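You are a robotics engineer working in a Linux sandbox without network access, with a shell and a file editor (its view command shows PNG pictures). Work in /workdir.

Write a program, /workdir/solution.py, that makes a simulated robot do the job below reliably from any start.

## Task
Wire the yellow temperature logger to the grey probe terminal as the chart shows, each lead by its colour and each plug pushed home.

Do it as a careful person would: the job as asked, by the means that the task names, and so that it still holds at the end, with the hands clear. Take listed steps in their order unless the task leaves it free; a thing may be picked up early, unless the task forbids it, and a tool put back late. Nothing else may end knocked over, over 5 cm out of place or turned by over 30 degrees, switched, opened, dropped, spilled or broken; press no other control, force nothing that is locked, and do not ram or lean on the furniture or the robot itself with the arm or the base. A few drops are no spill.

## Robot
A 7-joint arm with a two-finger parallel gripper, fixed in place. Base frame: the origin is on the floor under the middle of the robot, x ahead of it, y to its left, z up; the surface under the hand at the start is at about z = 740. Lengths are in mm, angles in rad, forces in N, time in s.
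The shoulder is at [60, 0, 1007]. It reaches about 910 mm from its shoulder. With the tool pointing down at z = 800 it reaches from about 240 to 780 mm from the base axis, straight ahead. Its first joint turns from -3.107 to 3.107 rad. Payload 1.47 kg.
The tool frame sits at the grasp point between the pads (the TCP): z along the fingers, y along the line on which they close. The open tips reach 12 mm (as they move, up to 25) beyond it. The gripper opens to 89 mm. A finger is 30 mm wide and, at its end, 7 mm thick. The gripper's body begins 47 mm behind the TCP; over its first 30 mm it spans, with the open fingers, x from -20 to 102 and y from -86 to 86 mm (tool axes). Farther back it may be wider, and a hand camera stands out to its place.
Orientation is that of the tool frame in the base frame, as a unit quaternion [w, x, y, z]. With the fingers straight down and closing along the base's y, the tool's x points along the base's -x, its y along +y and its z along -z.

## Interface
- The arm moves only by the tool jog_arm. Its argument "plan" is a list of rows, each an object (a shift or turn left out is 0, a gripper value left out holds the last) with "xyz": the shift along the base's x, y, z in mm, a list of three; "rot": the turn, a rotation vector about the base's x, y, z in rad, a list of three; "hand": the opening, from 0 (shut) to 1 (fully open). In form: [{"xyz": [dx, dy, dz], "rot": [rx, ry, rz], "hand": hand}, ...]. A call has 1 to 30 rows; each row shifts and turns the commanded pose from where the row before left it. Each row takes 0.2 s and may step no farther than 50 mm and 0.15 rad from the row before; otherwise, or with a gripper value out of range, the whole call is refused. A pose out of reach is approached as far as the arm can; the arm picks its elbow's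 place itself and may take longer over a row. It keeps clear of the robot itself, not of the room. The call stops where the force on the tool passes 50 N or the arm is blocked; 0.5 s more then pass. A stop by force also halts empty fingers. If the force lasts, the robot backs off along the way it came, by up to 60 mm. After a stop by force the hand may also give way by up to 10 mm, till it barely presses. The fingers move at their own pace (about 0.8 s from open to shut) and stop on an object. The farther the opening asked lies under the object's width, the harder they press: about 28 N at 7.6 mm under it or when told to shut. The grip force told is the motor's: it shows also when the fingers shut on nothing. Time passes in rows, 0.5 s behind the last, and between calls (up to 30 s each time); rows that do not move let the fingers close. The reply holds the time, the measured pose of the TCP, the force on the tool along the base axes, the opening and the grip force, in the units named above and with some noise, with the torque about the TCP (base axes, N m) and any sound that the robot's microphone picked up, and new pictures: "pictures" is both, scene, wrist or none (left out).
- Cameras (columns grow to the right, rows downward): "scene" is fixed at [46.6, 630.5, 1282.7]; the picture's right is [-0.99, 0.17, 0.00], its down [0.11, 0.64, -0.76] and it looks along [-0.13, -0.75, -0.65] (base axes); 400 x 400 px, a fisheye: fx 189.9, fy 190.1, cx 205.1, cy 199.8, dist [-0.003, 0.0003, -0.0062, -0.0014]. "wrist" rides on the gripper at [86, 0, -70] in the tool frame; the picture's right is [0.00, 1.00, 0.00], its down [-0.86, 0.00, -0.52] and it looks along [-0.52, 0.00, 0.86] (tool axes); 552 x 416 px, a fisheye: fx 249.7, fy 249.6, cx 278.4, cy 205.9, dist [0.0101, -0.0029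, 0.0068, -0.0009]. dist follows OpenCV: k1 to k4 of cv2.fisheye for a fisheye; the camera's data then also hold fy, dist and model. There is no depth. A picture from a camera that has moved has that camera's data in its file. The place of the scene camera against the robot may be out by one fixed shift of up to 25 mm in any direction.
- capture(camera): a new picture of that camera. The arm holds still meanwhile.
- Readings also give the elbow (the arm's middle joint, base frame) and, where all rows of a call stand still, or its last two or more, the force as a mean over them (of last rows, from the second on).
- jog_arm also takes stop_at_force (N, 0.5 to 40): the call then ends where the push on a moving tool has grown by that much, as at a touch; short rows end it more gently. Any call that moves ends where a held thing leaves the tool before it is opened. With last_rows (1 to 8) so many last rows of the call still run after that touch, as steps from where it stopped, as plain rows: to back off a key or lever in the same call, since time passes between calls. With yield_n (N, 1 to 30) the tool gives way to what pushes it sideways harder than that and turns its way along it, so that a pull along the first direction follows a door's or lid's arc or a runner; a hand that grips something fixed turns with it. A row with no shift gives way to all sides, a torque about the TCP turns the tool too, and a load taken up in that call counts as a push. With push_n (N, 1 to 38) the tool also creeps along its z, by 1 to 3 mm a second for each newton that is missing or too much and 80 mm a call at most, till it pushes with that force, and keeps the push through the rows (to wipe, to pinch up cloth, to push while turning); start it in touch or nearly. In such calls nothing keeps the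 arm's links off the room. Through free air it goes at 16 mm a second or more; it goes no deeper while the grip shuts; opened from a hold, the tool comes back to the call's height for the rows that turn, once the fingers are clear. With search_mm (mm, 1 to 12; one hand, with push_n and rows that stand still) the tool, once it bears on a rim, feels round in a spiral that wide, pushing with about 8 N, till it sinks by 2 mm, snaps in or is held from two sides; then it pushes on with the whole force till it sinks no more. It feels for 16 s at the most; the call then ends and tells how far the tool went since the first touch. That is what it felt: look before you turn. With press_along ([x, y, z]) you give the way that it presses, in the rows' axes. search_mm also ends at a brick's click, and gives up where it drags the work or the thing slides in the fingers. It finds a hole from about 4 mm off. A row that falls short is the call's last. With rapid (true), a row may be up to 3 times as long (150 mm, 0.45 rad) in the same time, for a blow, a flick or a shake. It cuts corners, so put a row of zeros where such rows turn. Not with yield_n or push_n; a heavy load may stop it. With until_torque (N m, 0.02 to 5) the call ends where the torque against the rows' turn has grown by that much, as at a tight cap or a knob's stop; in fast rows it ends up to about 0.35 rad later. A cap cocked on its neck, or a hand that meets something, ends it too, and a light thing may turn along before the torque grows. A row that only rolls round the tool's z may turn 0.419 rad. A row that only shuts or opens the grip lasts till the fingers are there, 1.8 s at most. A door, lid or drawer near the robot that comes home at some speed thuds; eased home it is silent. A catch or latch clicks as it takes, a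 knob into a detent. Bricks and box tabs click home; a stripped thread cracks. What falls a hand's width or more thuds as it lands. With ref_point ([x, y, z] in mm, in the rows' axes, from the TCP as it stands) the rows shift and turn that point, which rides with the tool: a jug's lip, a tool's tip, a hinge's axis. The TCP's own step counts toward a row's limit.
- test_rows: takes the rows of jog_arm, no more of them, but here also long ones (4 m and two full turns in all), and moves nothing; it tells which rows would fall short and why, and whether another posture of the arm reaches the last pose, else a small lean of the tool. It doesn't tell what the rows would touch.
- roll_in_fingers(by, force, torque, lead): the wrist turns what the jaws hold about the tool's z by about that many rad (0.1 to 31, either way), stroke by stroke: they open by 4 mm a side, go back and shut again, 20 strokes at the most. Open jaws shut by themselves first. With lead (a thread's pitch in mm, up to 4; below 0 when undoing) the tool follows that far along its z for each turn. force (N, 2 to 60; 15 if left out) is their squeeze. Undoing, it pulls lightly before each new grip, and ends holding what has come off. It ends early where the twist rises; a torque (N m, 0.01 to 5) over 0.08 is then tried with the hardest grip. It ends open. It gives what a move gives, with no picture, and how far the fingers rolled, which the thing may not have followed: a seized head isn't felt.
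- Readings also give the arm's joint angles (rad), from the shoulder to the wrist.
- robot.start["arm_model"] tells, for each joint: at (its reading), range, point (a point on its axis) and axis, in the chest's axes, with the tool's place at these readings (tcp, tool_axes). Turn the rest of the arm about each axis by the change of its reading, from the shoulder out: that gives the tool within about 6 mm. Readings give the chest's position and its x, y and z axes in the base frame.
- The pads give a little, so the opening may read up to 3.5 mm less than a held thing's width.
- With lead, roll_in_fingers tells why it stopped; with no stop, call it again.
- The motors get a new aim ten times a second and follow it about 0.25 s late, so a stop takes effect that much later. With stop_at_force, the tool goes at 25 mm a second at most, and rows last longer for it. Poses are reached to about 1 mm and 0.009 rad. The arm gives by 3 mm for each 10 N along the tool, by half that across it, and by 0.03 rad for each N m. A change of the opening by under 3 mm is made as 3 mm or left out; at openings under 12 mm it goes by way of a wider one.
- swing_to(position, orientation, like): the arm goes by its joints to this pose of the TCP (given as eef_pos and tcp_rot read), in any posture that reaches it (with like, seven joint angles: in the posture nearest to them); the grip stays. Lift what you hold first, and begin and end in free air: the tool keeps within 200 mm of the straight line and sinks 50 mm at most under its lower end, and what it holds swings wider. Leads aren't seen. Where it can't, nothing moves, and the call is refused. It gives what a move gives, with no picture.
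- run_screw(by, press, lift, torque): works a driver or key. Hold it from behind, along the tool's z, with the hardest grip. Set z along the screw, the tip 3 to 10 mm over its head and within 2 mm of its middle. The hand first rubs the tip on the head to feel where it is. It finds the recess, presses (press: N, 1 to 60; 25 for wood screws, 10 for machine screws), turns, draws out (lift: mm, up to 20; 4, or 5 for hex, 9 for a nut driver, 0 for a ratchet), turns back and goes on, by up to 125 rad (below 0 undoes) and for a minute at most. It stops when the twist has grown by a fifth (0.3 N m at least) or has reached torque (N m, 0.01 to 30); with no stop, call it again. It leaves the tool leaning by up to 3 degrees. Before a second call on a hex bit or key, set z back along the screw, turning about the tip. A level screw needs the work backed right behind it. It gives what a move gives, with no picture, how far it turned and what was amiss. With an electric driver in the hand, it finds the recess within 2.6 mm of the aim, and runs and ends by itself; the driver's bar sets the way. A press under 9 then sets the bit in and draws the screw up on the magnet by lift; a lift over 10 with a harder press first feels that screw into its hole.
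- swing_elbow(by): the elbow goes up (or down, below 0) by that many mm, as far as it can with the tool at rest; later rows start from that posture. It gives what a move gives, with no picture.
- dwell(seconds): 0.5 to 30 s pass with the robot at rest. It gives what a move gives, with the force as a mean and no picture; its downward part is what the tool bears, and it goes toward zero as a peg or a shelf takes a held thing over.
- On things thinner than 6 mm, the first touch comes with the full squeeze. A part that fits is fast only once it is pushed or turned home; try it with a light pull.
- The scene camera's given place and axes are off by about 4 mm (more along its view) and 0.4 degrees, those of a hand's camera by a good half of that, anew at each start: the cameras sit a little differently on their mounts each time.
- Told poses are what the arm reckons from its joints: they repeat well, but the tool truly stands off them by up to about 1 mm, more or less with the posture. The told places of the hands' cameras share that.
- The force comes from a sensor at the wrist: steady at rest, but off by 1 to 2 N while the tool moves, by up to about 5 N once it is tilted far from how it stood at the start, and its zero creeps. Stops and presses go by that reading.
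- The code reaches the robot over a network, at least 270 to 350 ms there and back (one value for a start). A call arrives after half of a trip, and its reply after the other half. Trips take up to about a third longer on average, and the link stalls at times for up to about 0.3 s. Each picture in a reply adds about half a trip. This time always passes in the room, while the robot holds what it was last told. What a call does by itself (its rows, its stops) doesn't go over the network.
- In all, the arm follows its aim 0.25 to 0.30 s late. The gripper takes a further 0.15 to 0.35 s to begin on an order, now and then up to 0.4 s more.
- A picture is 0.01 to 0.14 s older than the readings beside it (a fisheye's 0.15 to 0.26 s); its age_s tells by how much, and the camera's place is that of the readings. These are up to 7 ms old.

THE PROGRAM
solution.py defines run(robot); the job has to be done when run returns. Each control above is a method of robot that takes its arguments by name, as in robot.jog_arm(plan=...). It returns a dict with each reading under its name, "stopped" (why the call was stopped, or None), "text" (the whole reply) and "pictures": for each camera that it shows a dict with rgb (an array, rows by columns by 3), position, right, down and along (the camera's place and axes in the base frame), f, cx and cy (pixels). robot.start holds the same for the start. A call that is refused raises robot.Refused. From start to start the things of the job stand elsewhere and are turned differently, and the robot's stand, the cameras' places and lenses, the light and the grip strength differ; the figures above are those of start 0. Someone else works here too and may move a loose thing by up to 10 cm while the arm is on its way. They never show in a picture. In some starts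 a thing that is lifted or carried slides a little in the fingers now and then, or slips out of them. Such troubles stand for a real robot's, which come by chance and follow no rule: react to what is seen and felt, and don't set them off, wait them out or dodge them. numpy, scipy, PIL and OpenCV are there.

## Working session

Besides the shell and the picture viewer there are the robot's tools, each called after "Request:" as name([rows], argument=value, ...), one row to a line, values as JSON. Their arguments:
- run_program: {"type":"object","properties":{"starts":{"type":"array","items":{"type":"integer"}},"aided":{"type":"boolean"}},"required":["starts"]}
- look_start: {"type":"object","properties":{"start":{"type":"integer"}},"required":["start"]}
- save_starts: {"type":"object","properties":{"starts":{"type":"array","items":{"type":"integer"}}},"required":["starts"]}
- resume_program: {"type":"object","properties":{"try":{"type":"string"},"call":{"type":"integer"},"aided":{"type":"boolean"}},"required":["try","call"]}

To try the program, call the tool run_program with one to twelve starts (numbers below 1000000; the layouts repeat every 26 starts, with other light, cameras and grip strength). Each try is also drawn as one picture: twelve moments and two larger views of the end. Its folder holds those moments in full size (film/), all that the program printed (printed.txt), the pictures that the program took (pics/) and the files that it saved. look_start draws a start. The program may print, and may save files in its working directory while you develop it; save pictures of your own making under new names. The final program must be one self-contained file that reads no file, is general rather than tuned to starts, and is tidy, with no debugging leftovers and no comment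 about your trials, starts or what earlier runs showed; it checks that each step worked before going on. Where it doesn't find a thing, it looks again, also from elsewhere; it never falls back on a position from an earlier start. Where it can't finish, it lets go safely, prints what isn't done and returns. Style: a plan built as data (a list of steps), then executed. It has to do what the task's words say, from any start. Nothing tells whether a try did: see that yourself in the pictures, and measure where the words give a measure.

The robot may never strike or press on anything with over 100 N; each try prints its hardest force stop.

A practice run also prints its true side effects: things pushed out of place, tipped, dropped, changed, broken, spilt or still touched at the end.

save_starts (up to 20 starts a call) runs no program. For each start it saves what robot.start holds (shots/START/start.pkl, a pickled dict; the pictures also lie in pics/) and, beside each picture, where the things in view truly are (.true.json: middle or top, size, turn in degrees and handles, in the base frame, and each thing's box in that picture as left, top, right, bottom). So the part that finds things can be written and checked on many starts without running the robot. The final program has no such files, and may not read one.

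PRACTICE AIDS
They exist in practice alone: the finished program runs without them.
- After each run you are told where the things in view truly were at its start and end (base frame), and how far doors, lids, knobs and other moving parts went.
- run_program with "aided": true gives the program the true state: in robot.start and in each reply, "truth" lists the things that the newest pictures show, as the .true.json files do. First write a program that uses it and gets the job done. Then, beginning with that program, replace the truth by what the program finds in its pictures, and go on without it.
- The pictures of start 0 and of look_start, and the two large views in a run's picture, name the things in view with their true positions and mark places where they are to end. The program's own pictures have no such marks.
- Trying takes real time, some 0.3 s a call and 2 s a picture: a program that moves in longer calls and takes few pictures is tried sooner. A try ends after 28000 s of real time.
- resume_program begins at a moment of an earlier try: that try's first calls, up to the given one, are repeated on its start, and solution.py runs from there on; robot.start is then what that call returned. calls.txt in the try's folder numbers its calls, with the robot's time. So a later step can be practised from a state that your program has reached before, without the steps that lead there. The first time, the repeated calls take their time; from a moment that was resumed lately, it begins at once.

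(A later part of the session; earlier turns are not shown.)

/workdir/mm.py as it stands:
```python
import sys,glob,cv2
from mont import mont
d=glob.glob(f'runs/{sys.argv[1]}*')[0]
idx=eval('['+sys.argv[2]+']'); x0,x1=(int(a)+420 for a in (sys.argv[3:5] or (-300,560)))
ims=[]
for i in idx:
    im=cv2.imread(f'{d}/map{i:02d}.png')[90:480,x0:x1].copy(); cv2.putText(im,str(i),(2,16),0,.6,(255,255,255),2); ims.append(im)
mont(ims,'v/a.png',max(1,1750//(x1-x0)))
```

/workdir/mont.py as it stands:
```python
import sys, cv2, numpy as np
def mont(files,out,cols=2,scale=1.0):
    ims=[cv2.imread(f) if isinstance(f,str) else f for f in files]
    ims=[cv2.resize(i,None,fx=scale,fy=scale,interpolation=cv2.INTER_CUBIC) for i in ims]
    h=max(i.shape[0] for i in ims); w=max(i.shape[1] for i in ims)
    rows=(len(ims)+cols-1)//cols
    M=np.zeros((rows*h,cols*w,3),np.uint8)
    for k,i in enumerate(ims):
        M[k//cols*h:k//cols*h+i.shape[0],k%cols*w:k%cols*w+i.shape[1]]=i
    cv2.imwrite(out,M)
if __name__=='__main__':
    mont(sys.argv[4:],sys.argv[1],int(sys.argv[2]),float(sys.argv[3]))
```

Request:
run_program(starts=[154,155,156,157,158,159,160,161,162,163])

```text
start 154: the program ran to its end; ended at 2152 s after 960 calls; force stops 0; side effects: none; picture: runs/024_start154/film.png
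truly, at the start (base frame, mm): blue lead middle [359.0, 393.0, 741.0]; blue plug middle [400.0, 493.0, 746.0], turned -62.0 degrees; blue plug middle [464.0, 512.0, 746.0], turned -30.0 degrees; white lead middle [431.0, 205.0, 743.0]; white plug middle [566.0, 259.0, 746.0], turned -63.0 degrees; white plug middle [562.0, 212.0, 746.0], turned -79.0 degrees; green lead middle [185.0, 605.0, 742.0]; green plug middle [292.0, 696.0, 745.0], turned -62.0 degrees; green plug middle [317.0, 650.0, 745.0], turned -60.0 degrees; red lead middle [645.0, 101.0, 741.0]; red plug middle [675.0, 193.0, 745.0], turned -57.0 degrees; red plug middle [744.0, 235.0, 746.0], turned -30.0 degrees; orange lead middle [244.0, 555.0, 743.0]; orange plug middle [358.0, 596.0, 745.0], turned -79.0 degrees; orange plug middle [391.0, 589.0, 745.0], turned -74.0 degrees; black lead middle [486.0, 220.0, 741.0]
truly, at the end (base frame, mm): blue lead middle [408.0, 453.0, 761.0]; blue plug middle [372.0, 651.0, 783.0], turned -51.0 degrees; blue plug middle [586.0, 386.0, 783.0], turned -51.0 degrees; white lead middle [158.0, 651.0, 747.0]; white plug middle [226.0, 603.0, 746.0], turned -180.0 degrees; white plug middle [270.0, 535.0, 746.0], turned -130.0 degrees; green lead middle [469.0, 406.0, 767.0]; green plug middle [637.0, 323.0, 783.0], turned -52.0 degrees; green plug middle [424.0, 588.0, 783.0], turned -51.0 degrees; red lead middle [564.0, 9.0, 739.0]; red plug middle [621.0, 140.0, 745.0], turned -26.0 degrees; red plug middle [630.0, 123.0, 746.0], turned -22.0 degrees; orange lead middle [517.0, 342.0, 776.0]; orange plug middle [688.0, 259.0, 783.0], turned -52.0 degrees; orange plug middle [475.0, 524.0, 783.0], turned 129.0 degrees; black lead middle [460.0, 340.0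, 755.0]
plug in end 6 of 12: the orange plug in socket 6 of the terminal is not there
plug in end 6 of 12: the orange plug in socket 6 of the terminal is not there
plug in end 9 of 12: the arm did not get to [157. 728. 873.]: None
plug in end 9 of 12: the arm did not get to [205. 715. 873.]: None
plug in end 9 of 12: the arm did not get to [205. 715. 873.]: None
plug in end 9 of 12: the arm did not get to [205. 715. 873.]: None
plug in end 9 of 12: the arm did not get to [205. 715. 873.]: None
plug in end 9 of 12: the arm did not get to [205. 715. 873.]: None
plug in end 9 of 12: the arm did not get to [205. 715. 873.]: None
plug in end 9 of 12: the arm did not get to [205. 715. 873.]: None
plug in end 9 of 12: the arm did not get to [205. 715. 873.]: None
plug in end 9 of 12: the arm did not get to [205. 715. 873.]: None
ABORTED
HOME 8 of 8 sim 2152 real 2603 calls 950 maps 31

start 155: the program ran to its end; ended at 1380 s after 557 calls; force stops 0; side effects: none; picture: runs/024_start155/film.png
truly, at the start (base frame, mm): blue lead middle [428.0, 107.0, 754.0]; blue plug middle [522.0, 202.0, 755.0], turned -60.0 degrees; blue plug middle [561.0, 165.0, 755.0], turned -52.0 degrees; white lead middle [429.0, -26.0, 751.0]; white plug middle [573.0, -56.0, 756.0], turned -114.0 degrees; white plug middle [535.0, -110.0, 756.0], turned -118.0 degrees; green lead middle [511.0, 516.0, 752.0]; green plug middle [650.0, 521.0, 755.0], turned -98.0 degrees; green plug middle [634.0, 471.0, 755.0], turned -124.0 degrees; red lead middle [328.0, -168.0, 752.0]; red plug middle [476.0, -149.0, 755.0], turned -68.0 degrees; red plug middle [434.0, -126.0, 756.0], turned -70.0 degrees; orange lead middle [418.0, 322.0, 751.0]; orange plug middle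 [498.0, 390.0, 755.0], turned -105.0 degrees; orange plug middle [574.0, 357.0, 756.0], turned -84.0 degrees; black lead middle [365.0, 103.0, 751.0]
truly, at the end (base frame, mm): blue lead middle [493.0, 189.0, 766.0]; blue plug middle [589.0, 358.0, 792.0], turned -89.0 degrees; blue plug middle [592.0, 18.0, 792.0], turned -90.0 degrees; white lead middle [496.0, 184.0, 773.0]; white plug middle [592.0, 58.0, 792.0], turned -90.0 degrees; white plug middle [590.0, 318.0, 792.0], turned -89.0 degrees; green lead middle [500.0, 107.0, 782.0]; green plug middle [593.0, -63.0, 792.0], turned -90.0 degrees; green plug middle [590.0, 277.0, 792.0], turned -89.0 degrees; red lead middle [505.0, 69.0, 781.0]; red plug middle [594.0, -103.0, 792.0], turned -90.0 degrees; red plug middle [590.0, 237.0, 792.0], turned -89.0 degrees; orange lead middle [517.0, 24.0, 779.0]; orange plug middle [594.0, -143.0, 792.0], turned -90.0 degrees; orange plug middle [591.0, 197.0, 792.0], turned -89.0 degrees; black lead middle [462.0, 58.0, 776.0]
All six leads are wired as the chart shows.
HOME 12 of 12 sim 1380 real 1676 calls 557 maps 20

start 156: the program ran to its end; ended at 1368 s after 573 calls; force stops 0; side effects: none; picture: runs/024_start156/film.png
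truly, at the start (base frame, mm): blue lead middle [378.0, 183.0, 744.0]; blue plug middle [512.0, 191.0, 747.0], turned -72.0 degrees; blue plug middle [501.0, 240.0, 748.0], turned -71.0 degrees; white lead middle [569.0, -57.0, 743.0]; white plug middle [630.0, 81.0, 748.0], turned -17.0 degrees; green lead middle [437.0, 340.0, 743.0]; green plug middle [374.0, 482.0, 748.0], turned 9.0 degrees; green plug middle [449.0, 463.0, 748.0], turned 26.0 degrees; red lead middle [615.0, -131.0, 743.0]; orange lead middle [528.0, 124.0, 744.0]; orange plug middle [573.0, 255.0, 748.0], turned -31.0 degrees; orange plug middle [618.0, 228.0, 748.0], turned -31.0 degrees; black lead middle [518.0, 61.0, 744.0]; black plug middle [555.0, 169.0, 748.0], turned -32.0 degrees; black plug middle [627.0, 173.0, 748.0], turned -45.0 degrees; large fountain tier middle [150.0, 433.0, 757.0], turned -46.0 degrees
truly, at the end (base frame, mm): blue lead middle [550.0, 244.0, 770.0]; blue plug middle [716.0, 173.0, 784.0], turned -46.0 degrees; blue plug middle [479.0, 417.0, 784.0], turned -45.0 degrees; white lead middle [529.0, 230.0, 767.0]; white plug middle [688.0, 202.0, 784.0], turned -46.0 degrees; white plug middle [507.0, 388.0, 784.0], turned -46.0 degrees; green lead middle [608.0, 183.0, 781.0]; green plug middle [535.0, 360.0, 784.0], turned -45.0 degrees; green plug middle [771.0, 116.0, 784.0], turned -46.0 degrees; red lead middle [636.0, 162.0, 774.0]; red plug middle [799.0, 88.0, 784.0], turned -46.0 degrees; red plug middle [562.0, 331.0, 784.0], turned -46.0 degrees; orange lead middle [628.0, 121.0, 761.0]; orange plug middle [590.0, 303.0, 784.0], turned -46.0 degrees; orange plug middle [826.0, 59.0, 784.0], turned -47.0 degrees; black lead middle [579.0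, 140.0, 755.0]
All six leads are wired as the chart shows.
HOME 12 of 12 sim 1368 real 1692 calls 573 maps 20

start 157: the program ran to its end; ended at 1122 s after 469 calls; force stops 0; side effects: none; picture: runs/024_start157/film.png
truly, at the start (base frame, mm): blue lead middle [455.0, 82.0, 752.0]; blue plug middle [528.0, 207.0, 755.0], turned -38.0 degrees; blue plug middle [552.0, 170.0, 755.0], turned -40.0 degrees; white lead middle [677.0, -99.0, 753.0]; white plug middle [710.0, 44.0, 755.0], turned -20.0 degrees; white plug middle [729.0, 16.0, 755.0], turned -8.0 degrees; green lead middle [360.0, 470.0, 751.0]; green plug middle [501.0, 520.0, 755.0], turned -85.0 degrees; green plug middle [477.0, 488.0, 755.0], turned -90.0 degrees; red lead middle [664.0, -77.0, 751.0]; red plug middle [800.0, -53.0, 755.0], turned -113.0 degrees; red plug middle [794.0, -129.0, 755.0], turned -101.0 degrees; orange lead middle [437.0, 188.0, 751.0]; orange plug middle [481.0, 305.0, 755.0], turned -49.0 degrees; orange plug middle [562.0, 280.0, 755.0], turned -49.0 degrees; black lead middle [501.0, 43.0, 752.0]
truly, at the end (base frame, mm): blue lead middle [544.0, 195.0, 770.0]; blue plug middle [493.0, 394.0, 791.0], turned -49.0 degrees; blue plug middle [711.0, 136.0, 791.0], turned -50.0 degrees; white lead middle [530.0, 211.0, 773.0]; white plug middle [518.0, 365.0, 791.0], turned -50.0 degrees; white plug middle [686.0, 165.0, 791.0], turned -50.0 degrees; green lead middle [577.0, 148.0, 778.0]; green plug middle [762.0, 76.0, 791.0], turned -50.0 degrees; green plug middle [543.0, 335.0, 791.0], turned -50.0 degrees; red lead middle [606.0, 112.0, 775.0]; red plug middle [787.0, 47.0, 791.0], turned -50.0 degrees; red plug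 middle [568.0, 305.0, 791.0], turned -50.0 degrees; orange lead middle [644.0, 100.0, 774.0]; orange plug middle [812.0, 17.0, 791.0], turned -50.0 degrees; orange plug middle [593.0, 275.0, 791.0], turned -49.0 degrees; black lead middle [609.0, 107.0, 770.0]
All six leads are wired as the chart shows.
HOME 12 of 12 sim 1122 real 1486 calls 469 maps 16

start 158: the program ran to its end; ended at 1532 s after 623 calls; force stops 0; side effects: none; picture: runs/024_start158/film.png
truly, at the start (base frame, mm): blue lead middle [274.0, 377.0, 751.0]; blue plug middle [274.0, 515.0, 754.0], turned -10.0 degrees; blue plug middle [324.0, 507.0, 754.0], turned -12.0 degrees; white lead middle [336.0, 301.0, 749.0]; white plug middle [415.0, 418.0, 754.0], turned -21.0 degrees; white plug middle [441.0, 376.0, 754.0], turned -66.0 degrees; green lead middle [-7.0, 633.0, 750.0]; green plug middle [135.0, 673.0, 754.0], turned -77.0 degrees; green plug middle [119.0, 574.0, 754.0], turned -114.0 degrees; red lead middle [471.0, 277.0, 749.0]; red plug middle [615.0, 297.0, 754.0], turned -89.0 degrees; orange lead middle [106.0, 478.0, 749.0]; orange plug middle [168.0, 571.0, 754.0], turned -71.0 degrees; orange plug middle [250.0, 548.0, 754.0], turned -63.0 degrees; black lead middle [217.0, 353.0, 750.0]; black plug middle [338.0, 412.0, 754.0], turned -75.0 degrees
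truly, at the end (base frame, mm): blue lead middle [244.0, 498.0, 774.0]; blue plug middle [201.0, 692.0, 789.0], turned -46.0 degrees; blue plug middle [435.0, 447.0, 789.0], turned -46.0 degrees; white lead middle [234.0, 488.0, 763.0]; white plug middle [227.0, 664.0, 789.0], turned -46.0 degrees; white plug middle [408.0, 475.0, 789.0], turned -47.0 degrees; green lead middle [318.0, 463.0, 776.0]; green plug middle [488.0, 391.0, 789.0], turned -47.0 degrees; green plug middle [255.0, 636.0, 789.0], turned -46.0 degrees; red lead middle [331.0, 416.0, 782.0]; red plug middle [515.0, 363.0, 789.0], turned -47.0 degrees; red plug middle [281.0, 608.0, 789.0], turned -46.0 degrees; orange lead middle [354.0, 401.0, 771.0]; orange plug middle [542.0, 335.0, 789.0], turned -47.0 degrees; orange plug middle [308.0, 580.0, 789.0], turned -46.0 degrees; black lead middle [304.0, 398.0, 768.0]
All six leads are wired as the chart shows.
HOME 12 of 12 sim 1532 real 1886 calls 622 maps 21

start 159: the program ran to its end; ended at 1927 s after 778 calls; force stops 0; side effects: none; picture: runs/024_start159/film.png
truly, at the start (base frame, mm): blue lead middle [320.0, 336.0, 746.0]; blue plug middle [290.0, 450.0, 750.0], turned -29.0 degrees; blue plug middle [374.0, 488.0, 750.0], turned -7.0 degrees; white lead middle [382.0, 178.0, 747.0]; white plug middle [490.0, 254.0, 750.0], turned -56.0 degrees; white plug middle [507.0, 243.0, 750.0], turned -67.0 degrees; green lead middle [109.0, 464.0, 747.0]; green plug middle [182.0, 572.0, 750.0], turned -51.0 degrees; green plug middle [208.0, 567.0, 750.0], turned -32.0 degrees; red lead middle [578.0, 87.0, 745.0]; red plug middle [613.0, 232.0, 750.0], turned 17.0 degrees; red plug middle [580.0,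 187.0, 750.0], turned 24.0 degrees; orange lead middle [164.0, 432.0, 745.0]; orange plug middle [255.0, 540.0, 750.0], turned -51.0 degrees; orange plug middle [288.0, 499.0, 750.0], turned -51.0 degrees; black lead middle [374.0, 245.0, 749.0]
truly, at the end (base frame, mm): blue lead middle [316.0, 439.0, 775.0]; blue plug middle [500.0, 388.0, 787.0], turned -46.0 degrees; blue plug middle [264.0, 634.0, 787.0], turned -46.0 degrees; white lead middle [297.0, 427.0, 763.0]; white plug middle [291.0, 604.0, 787.0], turned -46.0 degrees; white plug middle [471.0, 418.0, 787.0], turned -46.0 degrees; green lead middle [384.0, 402.0, 774.0]; green plug middle [556.0, 330.0, 787.0], turned -46.0 degrees; green plug middle [320.0, 575.0, 787.0], turned -46.0 degrees; red lead middle [417.0, 377.0, 783.0]; red plug middle [348.0, 546.0, 787.0], turned -46.0 degrees; red plug middle [584.0, 300.0, 787.0], turned -46.0 degrees; orange lead middle [422.0, 330.0, 773.0]; orange plug middle [613.0, 271.0, 787.0], turned -46.0 degrees; orange plug middle [377.0, 516.0, 787.0], turned -46.0 degrees; black lead middle [356.0, 399.0, 759.0]
plug in end 3 of 12: no plug came free
plug in end 3 of 12: the arm did not get to [256. 569. 838.]: stopped in row 17: the force on the tool changed by as much as was asked; the commanded pose now lies on the row's line, as far along as the tool got
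All six leads are wired as the chart shows.
HOME 12 of 12 sim 1927 real 2326 calls 778 maps 30

start 160: the program ran to its end; ended at 1265 s after 527 calls; force stops 0; side effects: none; picture: runs/024_start160/film.png
truly, at the start (base frame, mm): blue lead middle [324.0, 365.0, 746.0]; blue plug middle [377.0, 492.0, 751.0], turned -20.0 degrees; blue plug middle [463.0, 427.0, 751.0], turned -51.0 degrees; white lead middle [299.0, 230.0, 743.0]; white plug middle [381.0, 318.0, 751.0], turned -70.0 degrees; white plug middle [447.0, 282.0, 751.0], turned -59.0 degrees; green lead middle [182.0, 660.0, 746.0]; green plug middle [245.0, 779.0, 751.0], turned -49.0 degrees; green plug middle [295.0, 740.0, 751.0], turned -74.0 degrees; red lead middle [480.0, 122.0, 746.0]; red plug middle [576.0, 234.0, 751.0], turned -71.0 degrees; red plug middle [609.0, 159.0, 751.0], turned -58.0 degrees; orange lead middle [203.0, 538.0, 746.0]; orange plug middle [349.0, 559.0, 751.0], turned -87.0 degrees; orange plug middle [331.0, 519.0, 751.0], turned -97.0 degrees; black lead middle [428.0, 241.0, 747.0]
truly, at the end (base frame, mm): blue lead middle [372.0, 470.0, 765.0]; blue plug middle [330.0, 662.0, 788.0], turned -47.0 degrees; blue plug middle [562.0, 413.0, 788.0], turned -47.0 degrees; white lead middle [358.0, 457.0, 769.0]; white plug middle [358.0, 633.0, 787.0], turned -47.0 degrees; white plug middle [535.0, 443.0, 788.0], turned -47.0 degrees; green lead middle [434.0, 417.0, 780.0]; green plug middle [617.0, 354.0, 788.0], turned -47.0 degrees; green plug middle [385.0, 603.0, 788.0], turned -47.0 degrees; red lead middle [467.0, 389.0, 775.0]; red plug middle [644.0, 325.0, 788.0], turned -47.0 degrees; red plug middle [412.0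, 574.0, 787.0], turned -47.0 degrees; orange lead middle [483.0, 350.0, 766.0]; orange plug middle [440.0, 545.0, 788.0], turned -47.0 degrees; orange plug middle [671.0, 296.0, 787.0], turned -47.0 degrees; black lead middle [438.0, 361.0, 760.0]
truly, parts that move: burger press lever turns from 0 (shut) to 80 (open) degrees: 80 at the start, 80 to 80 on the way, 80 at the end
All six leads are wired as the chart shows.
HOME 12 of 12 sim 1265 real 1509 calls 527 maps 18

start 161: the program ran to its end; ended at 1565 s after 626 calls; force stops 0; side effects: none; picture: runs/024_start161/film.png
truly, at the start (base frame, mm): blue lead middle [389.0, 191.0, 748.0]; blue plug middle [516.0, 270.0, 751.0], turned -64.0 degrees; blue plug middle [525.0, 188.0, 751.0], turned -72.0 degrees; white lead middle [361.0, -56.0, 748.0]; white plug middle [479.0, -21.0, 751.0], turned -93.0 degrees; white plug middle [513.0, -76.0, 751.0], turned -90.0 degrees; green lead middle [336.0, 443.0, 747.0]; green plug middle [476.0, 459.0, 751.0], turned -127.0 degrees; green plug middle [436.0, 315.0, 751.0], turned -117.0 degrees; red lead middle [448.0, -113.0, 747.0]; red plug middle [594.0, -154.0, 751.0], turned -116.0 degrees; red plug middle [545.0, -165.0, 751.0], turned -78.0 degrees; orange lead middle [427.0, 397.0, 747.0]; orange plug middle [582.0, 444.0, 751.0], turned -74.0 degrees; orange plug middle [531.0, 327.0, 751.0], turned -72.0 degrees; black lead middle [442.0, 177.0, 748.0]
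truly, at the end (base frame, mm): blue lead middle [491.0, 225.0, 764.0]; blue plug middle [598.0, 395.0, 788.0], turned -91.0 degrees; blue plug middle [585.0, 56.0, 788.0], turned -93.0 degrees; white lead middle [501.0, 229.0, 763.0]; white plug middle [587.0, 96.0, 788.0], turned -93.0 degrees; white plug middle [597.0, 355.0, 788.0], turned -92.0 degrees; green lead middle [510.0, 150.0, 774.0]; green plug middle [582.0, -25.0, 788.0], turned -93.0 degrees; green plug middle [595.0, 315.0, 788.0], turned -92.0 degrees; red lead middle [495.0, 107.0, 774.0]; red plug middle [580.0, -65.0, 788.0], turned -93.0 degrees; red plug middle [594.0, 275.0, 788.0], turned -91.0 degrees; orange lead middle [501.0, 71.0, 773.0]; orange plug middle [579.0, -105.0, 788.0], turned -93.0 degrees; orange plug middle [592.0, 234.0, 788.0], turned -92.0 degrees; black lead middle [457.0, 112.0, 768.0]
All six leads are wired as the chart shows.
HOME 12 of 12 sim 1565 real 1964 calls 626 maps 22

start 162: the program ran to its end; ended at 1693 s after 741 calls; force stops 0; side effects: none; picture: runs/024_start162/film.png
truly, at the start (base frame, mm): blue lead middle [214.0, 419.0, 742.0]; blue plug middle [285.0, 521.0, 746.0], turned 163.0 degrees; blue plug middle [328.0, 501.0, 745.0], turned 118.0 degrees; white lead middle [441.0, 312.0, 740.0]; white plug middle [531.0, 414.0, 745.0], turned -49.0 degrees; white plug middle [567.0, 377.0, 745.0], turned -47.0 degrees; green lead middle [122.0, 550.0, 741.0]; green plug middle [180.0, 679.0, 745.0], turned -38.0 degrees; green plug middle [221.0, 645.0, 745.0], turned -39.0 degrees; red lead middle [487.0, 189.0, 740.0]; red plug middle [536.0, 288.0, 745.0], turned -70.0 degrees; red plug middle [632.0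, 265.0, 745.0], turned -62.0 degrees; orange lead middle [175.0, 573.0, 742.0]; orange plug middle [289.0, 654.0, 745.0], turned -63.0 degrees; orange plug middle [311.0, 606.0, 745.0], turned -70.0 degrees; black lead middle [297.0, 321.0, 740.0]
truly, at the end (base frame, mm): blue lead middle [311.0, 524.0, 762.0]; blue plug middle [501.0, 468.0, 782.0], turned 133.0 degrees; blue plug middle [268.0, 716.0, 782.0], turned 134.0 degrees; white lead middle [318.0, 530.0, 761.0]; white plug middle [473.0, 497.0, 782.0], turned -48.0 degrees; white plug middle [295.0, 686.0, 782.0], turned -46.0 degrees; green lead middle [405.0, 461.0, 759.0]; green plug middle [556.0, 409.0, 782.0], turned -47.0 degrees; green plug middle [325.0, 633.0, 745.0], turned -17.0 degrees; red lead middle [403.0, 442.0, 768.0]; red plug middle [584.0, 380.0, 782.0], turned -47.0 degrees; red plug middle [351.0, 627.0, 782.0], turned -46.0 degrees; orange lead middle [441.0, 429.0, 764.0]; orange plug middle [612.0, 350.0, 782.0], turned -48.0 degrees; orange plug middle [379.0, 597.0, 782.0], turned -46.0 degrees; black lead middle [377.0, 417.0, 751.0]
inspect the wiring: no loose plug is in reach
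inspect the wiring: the fingers came down on a cord
inspect the wiring: the fingers came down on a cord
inspect the wiring: the fingers came down on a cord
inspect the wiring: the fingers came down on a cord
Not done: could not inspect the wiring.
Not home: the green plug in socket 3 of the logger.
HOME 11 of 11 sim 1693 real 2126 calls 741 maps 26

start 163: the program ran to its end; ended at 1199 s after 486 calls; force stops 0; side effects: none; picture: runs/024_start163/film.png
truly, at the start (base frame, mm): blue lead middle [441.0, -114.0, 744.0]; blue plug middle [550.0, -202.0, 748.0], turned -151.0 degrees; blue plug middle [493.0, -245.0, 748.0], turned -142.0 degrees; white lead middle [266.0, -213.0, 745.0]; white plug middle [339.0, -338.0, 748.0], turned -172.0 degrees; white plug middle [286.0, -339.0, 748.0], turned -144.0 degrees; green lead middle [697.0, 46.0, 744.0]; red lead middle [208.0, -348.0, 745.0]; red plug middle [266.0, -454.0, 748.0], turned -115.0 degrees; red plug middle [221.0, -487.0, 748.0], turned 176.0 degrees; orange lead middle [523.0, -67.0, 744.0]; orange plug middle [631.0, -127.0, 748.0], turned -153.0 degrees; orange plug middle [633.0, -158.0, 748.0], turned -109.0 degrees; black lead middle [319.0, -251.0, 744.0]; black plug middle [454.0, -284.0, 748.0], turned -114.0 degrees; black plug middle [432.0, -331.0, 748.0], turned -114.0 degrees
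truly, at the end (base frame, mm): blue lead middle [510.0, -172.0, 760.0]; blue plug middle [693.0, -101.0, 783.0], turned -128.0 degrees; blue plug middle [483.0, -366.0, 783.0], turned -129.0 degrees; white lead middle [519.0, -178.0, 762.0]; white plug middle [507.0, -336.0, 783.0], turned -129.0 degrees; white plug middle [669.0, -131.0, 783.0], turned -128.0 degrees; green lead middle [476.0, -244.0, 776.0]; green plug middle [435.0, -427.0, 783.0], turned -129.0 degrees; green plug middle [645.0, -162.0, 783.0], turned -128.0 degrees; red lead middle [441.0, -265.0, 771.0]; red plug middle [412.0, -457.0, 783.0], turned -129.0 degrees; red plug middle [621.0, -192.0, 783.0], turned -128.0 degrees; orange lead middle [424.0, -290.0, 769.0]; orange plug middle [388.0, -487.0, 783.0], turned -129.0 degrees; orange plug middle [596.0, -221.0, 783.0], turned -128.0 degrees; black lead middle [412.0, -254.0, 758.0]
truly, parts that move: burger press lever turns from 0 (shut) to 80 (open) degrees: 80 at the start, 80 to 80 on the way, 80 at the end
All six leads are wired as the chart shows.
HOME 12 of 12 sim 1198 real 1928 calls 486 maps 17
```

```bash
cd /workdir; python3 sm.py 024_start154 024_start159 024_start162 | cut -c1-130; python3 mm.py 024_start154 "$(seq -s, 14 30)" -400 500 >/dev/null; python3 - <<'EOF'
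import cv2,glob
from mont import mont
d='runs/024_start154'
ims=[]
for i in list(range(0,31,1)):
    im=cv2.imread(f'{d}/map{i:02d}.png')[110:480,30:990].copy(); im=cv2.resize(im,None,fx=.48,fy=.48,interpolation=cv2.INTER_AREA); cv2.putText(im,str(i),(2,16),0,.6,(0,0,0),2); ims.append(im)
mont(ims[:24],'v/a.png',4)
EOF
```

```text
== 024_start154
0 #35 t67 L5 black 212,104 y0.60 p0.2 c8 s1.28 L5 snap@18
1 #61 t128 L5 white 257,138 y-1.16 p0.0 c274 s1.30 tug [209 214 ]
2 #84 t175 L6 blue 80,94 y0.22 p0.2 c172 s1.31 tug [112 239]
3 #106 t226 L5 black 256,43 y-0.13 p0.38 c0 s1.27 T2 snap@18
4 #134 t290 L6 orange -99,191 y-0.21 p0.0 c249 s1.26 tug [-89 300]
5 #155 t340 L5 green -135,80 y0.02 p0.38 c0 s1.32 L2 FORK snap@30
6 #190 t418 L5 green -188,63 y0.09 p0.2 c0 s1.32 T3 snap@18
7 #227 t509 L10 orange 77,165 y0.90 p0.0 c209 s1.32 tug [116 289]
8 #258 t575 L10 white 224,261 y-0.45 p0.0 c281 s1.18 tug [201 306]
9 #289 t638 L10 white 235,262 y-0.28 p0.0 c258 s1.29 tug [196 293]
10 #320 t701 L10 white 193,266 y-0.69 p0.0 c306 s1.31 tug [161 304]
11 #351 t765 L10 white 193,264 y-0.72 p0.0 c256 s1.32 tug [ -4 193]
12 #373 t821 L5 white 15,171 y-0.47 p0.0 c82 s1.33 tug [ -7 215]
13 #396 t869 L6 blue 108,239 y-0.32 p0.0 c195 s1.09 tug [ 86 305]
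14 #419 t918 L6 blue 135,280 y0.05 p0.0 c348 s1.31 tug [175 309]
15 #440 t964 L5 red 475,33 y0.34 p0.38 c174 s1.31 tug [481 203]
16 #464 t1019 L6 orange 30,236 y1.26 p0.0 c147 s1.30 L4 FORK snap@22
17 #498 t1096 L5 orange -1,116 y2.16 p0.0 c0 s1.30 T5 SEARCH FORK !the orange plug in socket 6 of the terminal i !the orange plug 
18 #533 t1197 L5 orange 402,50 y-0.30 p0.38 c0 s1.31 T5 SEARCH FORK !the orange plug in socket 6 of the terminal i !the orange plu
19 #567 t1285 L5 orange 396,46 y-0.17 p0.38 c0 s1.31 T5 FORK snap@22
20 #603 t1361 L6 blue 101,252 y-0.11 p0.2 c9 s1.32 L0 FORK snap@30
21 #639 t1448 L5 white -7,139 y-0.85 p0.0 c107 s1.32 tug [-19 187]
22 #660 t1495 L5 blue 56,286 y-1.69 p0.0 c218 s1.28 tug [-33 274]
23 #683 t1547 L6 blue -22,278 y-1.67 p0.0 c242 s1.30 tug [-137  181]
24 #705 t1601 L5 white -27,149 y-1.98 p0.0 c93 s1.33 tug [-96 141]
25 #726 t1650 L5 blue -52,211 y-1.51 p0.0 c141 s1.29 tug [-198 175]
26 #748 t1703 L5 blue -195,182 y-1.56 p0.0 c317 s1.30 tug [-253 142]
27 #769 t1748 L5 blue -236,16 y0.85 p0.38 c529 s1.28 tug [-122 114]
28 #791 t1802 L5 blue -208,164 y-1.63 p0.0 c530 s1.29 T1 FORK snap@22
29 #827 t1893 L5 white -12,146 y-1.36 p0.0 c133 s1.24 tug [-119 169 ]
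30 #848 t1944 L5 white -86,101 y-1.65 p0.0 c230 s1.33 tug [-271 143] !the arm did not get to [157. 728. 873.]: None !the arm did n
== 024_start159
0 #35 t75 L5 blue 114,74 y0.70 p0.38 c196 s1.30 tug [132 263]
1 #57 t131 L5 black 197,86 y0.16 p0.2 c71 s1.30 L5 snap@18
2 #83 t193 L5 black 237,108 y0.79 p0.0 c0 s1.21 T2 FORK snap@22
3 #117 t273 L5 orange 10,109 y-0.06 p0.2 c110 s1.30 tug [ 3 218]
4 #138 t328 L5 orange 19,199 y0.15 p0.0 c104 s1.32 tug [ 10 248]
5 #159 t380 L5 orange -41,112 y-0.07 p0.0 c84 s1.32 tug [-46 181]
6 #180 t427 L5 blue 113,188 y0.83 p0.0 c114 s1.31 tug [164 235]
7 #203 t482 L6 green -119,159 y-0.10 p0.0 c132 s1.23 tug [-129 268]
8 #224 t536 L5 white 220,185 y-0.74 p0.0 c361 s1.12 tug [159 251]
9 #246 t588 L5 white 232,173 y-0.94 p0.0 c364 s1.25 tug [142 293 ]
10 #268 t638 L5 white 213,192 y-0.95 p0.0 c367 s1.03 tug [195 239]
11 #290 t688 L5 white 227,177 y-0.91 p0.0 c365 s1.07 tug [198 218]
12 #312 t741 L5 white 222,189 y-0.80 p0.0 c322 s1.01 tug [178 267]
13 #334 t791 L5 white 234,174 y-0.84 p0.0 c260 s1.04 tug [187 250]
14 #356 t842 L5 white 224,190 y-0.80 p0.0 c318 s1.02 tug [ 15 163]
15 #385 t921 L5 white 143,126 y-1.24 p0.0 c400 s1.32 L1 !the arm did not get to [256. 569. 838.]: stop
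16 #406 t977 L5 white 10,156 y-0.10 p0.0 c144 s1.33 tug [-24 239]
17 #428 t1027 L5 white 174,119 y-1.01 p0.0 c248 s1.31 tug [ 48 152]
18 #450 t1076 L5 white 17,101 y-0.22 p0.2 c400 s1.32 L1 snap@1
19 #476 t1140 L5 white 78,190 y-0.61 p0.0 c361 s1.30 tug [-24 269]
20 #497 t1193 L5 white 73,193 y-1.19 p0.0 c0 s1.32 T0 SEARCH FORK snap@30
21 #533 t1294 L5 green -95,143 y0.07 p0.0 c32 s1.32 L2 snap@18
22 #559 t1357 L5 green -156,174 y0.78 p0.0 c0 s1.31 T3 snap@18
23 #586 t1437 L5 red 446,96 y1.22 p0.0 c143 s1.31 T4 FORK snap@30
24 #621 t1518 L5 red 432,54 y0.02 p0.38 c0 s1.32 L3 snap@18
25 #648 t1595 L5 orange 26,214 y-0.32 p0.0 c75 s1.32 L4 snap@18
26 #674 t1659 L5 orange -62,150 y0.55 p0.0 c0 s1.31 T5 snap@18
27 #701 t1737 L5 blue 158,235 y0.85 p0.0 c118 s1.29 tug [203 255]
28 #724 t1788 L6 blue 173,233 y0.98 p0.0 c57 s1.32 T1 snap@18
29 #752 t1857 L6 blue 156,250 y1.93 p0.0 c67 s1.32 L0 snap@18
== 024_start162
0 #35 t69 L5 blue 93,130 y-0.27 p0.0 c118 s1.32 tug [ 23 239]
1 #58 t122 L6 white 298,49 y-0.02 p0.38 c138 s1.32 tug [293 219]
2 #80 t175 L5 white 260,208 y0.48 p0.0 c114 s1.32 tug [292 270 ]
3 #101 t223 L5 black 180,139 y-0.04 p0.0 c27 s1.28 L5 FORK snap@30
4 #136 t301 L5 black 228,111 y-0.36 p0.0 c0 s1.29 T2 snap@10
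5 #161 t361 L5 red 389,114 y-0.01 p0.0 c88 s1.32 tug [403 161]
6 #182 t407 L5 white 352,65 y0.15 p0.38 c235 s1.33 tug [365 154]
7 #203 t455 L5 white 364,148 y0.20 p0.0 c85 s1.30 tug [377 216]
8 #224 t500 L5 orange 3,68 y-0.41 p0.38 c40 s1.32 L4 FORK snap@22
9 #258 t574 L5 orange -47,50 y-0.36 p0.38 c0 s1.32 T5 FORK snap@30
10 #294 t670 L5 blue 106,224 y-0.67 p0.0 c149 s1.04 tug [ 32 274]
11 #315 t721 L5 blue 137,230 y-0.25 p0.0 c191 s1.31 tug [ 54 302]
12 #336 t773 L5 green 4,150 y1.40 p0.0 c480 s1.32 T3 snap@18
13 #365 t850 L6 green 74,89 y1.30 p0.38 c516 s1.32 tug [108 171]
14 #386 t900 L5 green 107,164 y1.92 p0.0 c206 s1.32 tug [136 123]
15 #407 t948 L5 green 95,146 y2.06 p0.0 c0 s1.32 L2 SEARCH FORK
16 #450 t1052 L5 blue 62,215 y-0.42 p0.2 c32 s1.32 L0 FORK snap@38
17 #488 t1140 L6 blue 105,232 y-1.43 p0.0 c0 s1.32 T1 snap@18
18 #515 t1208 L5 white 246,226 y0.54 p0.0 c0 s1.32 T0 FORK snap@30
19 #550 t1290 L5 white 374,193 y-0.92 p0.2 c2 s1.32 L1 snap@18
20 #577 t1362 L5 red 401,150 y0.16 p0.0 c31 s1.33 T4 snap@18
21 #603 t1422 L5 red 477,67 y-0.08 p0.0 c0 s1.33 L3 snap@18 !no loose plug is in reach !no loose plug is in reach
22 #654 t1526 L5 green 139,89 y1.48 p0.0 c1195 s1.27 tug [253 264] !the fingers came down on a cord !the fingers came down on a co
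23 #680 t1575 L5 green 170,94 y1.57 p0.0 c1374 s1.32 tug [287 243] !the fingers came down on a cord !the fingers came down on a co
24 #706 t1623 L5 green 148,90 y1.53 p0.0 c1189 s1.29 tug [284 191] !the fingers came down on a cord !the fingers came down on a co
25 #734 t1674 L6 green 149,88 y1.51 p0.0 c1192 s1.28 tug [318 98] !the fingers came down on a cord !the fingers came down on a cor
```

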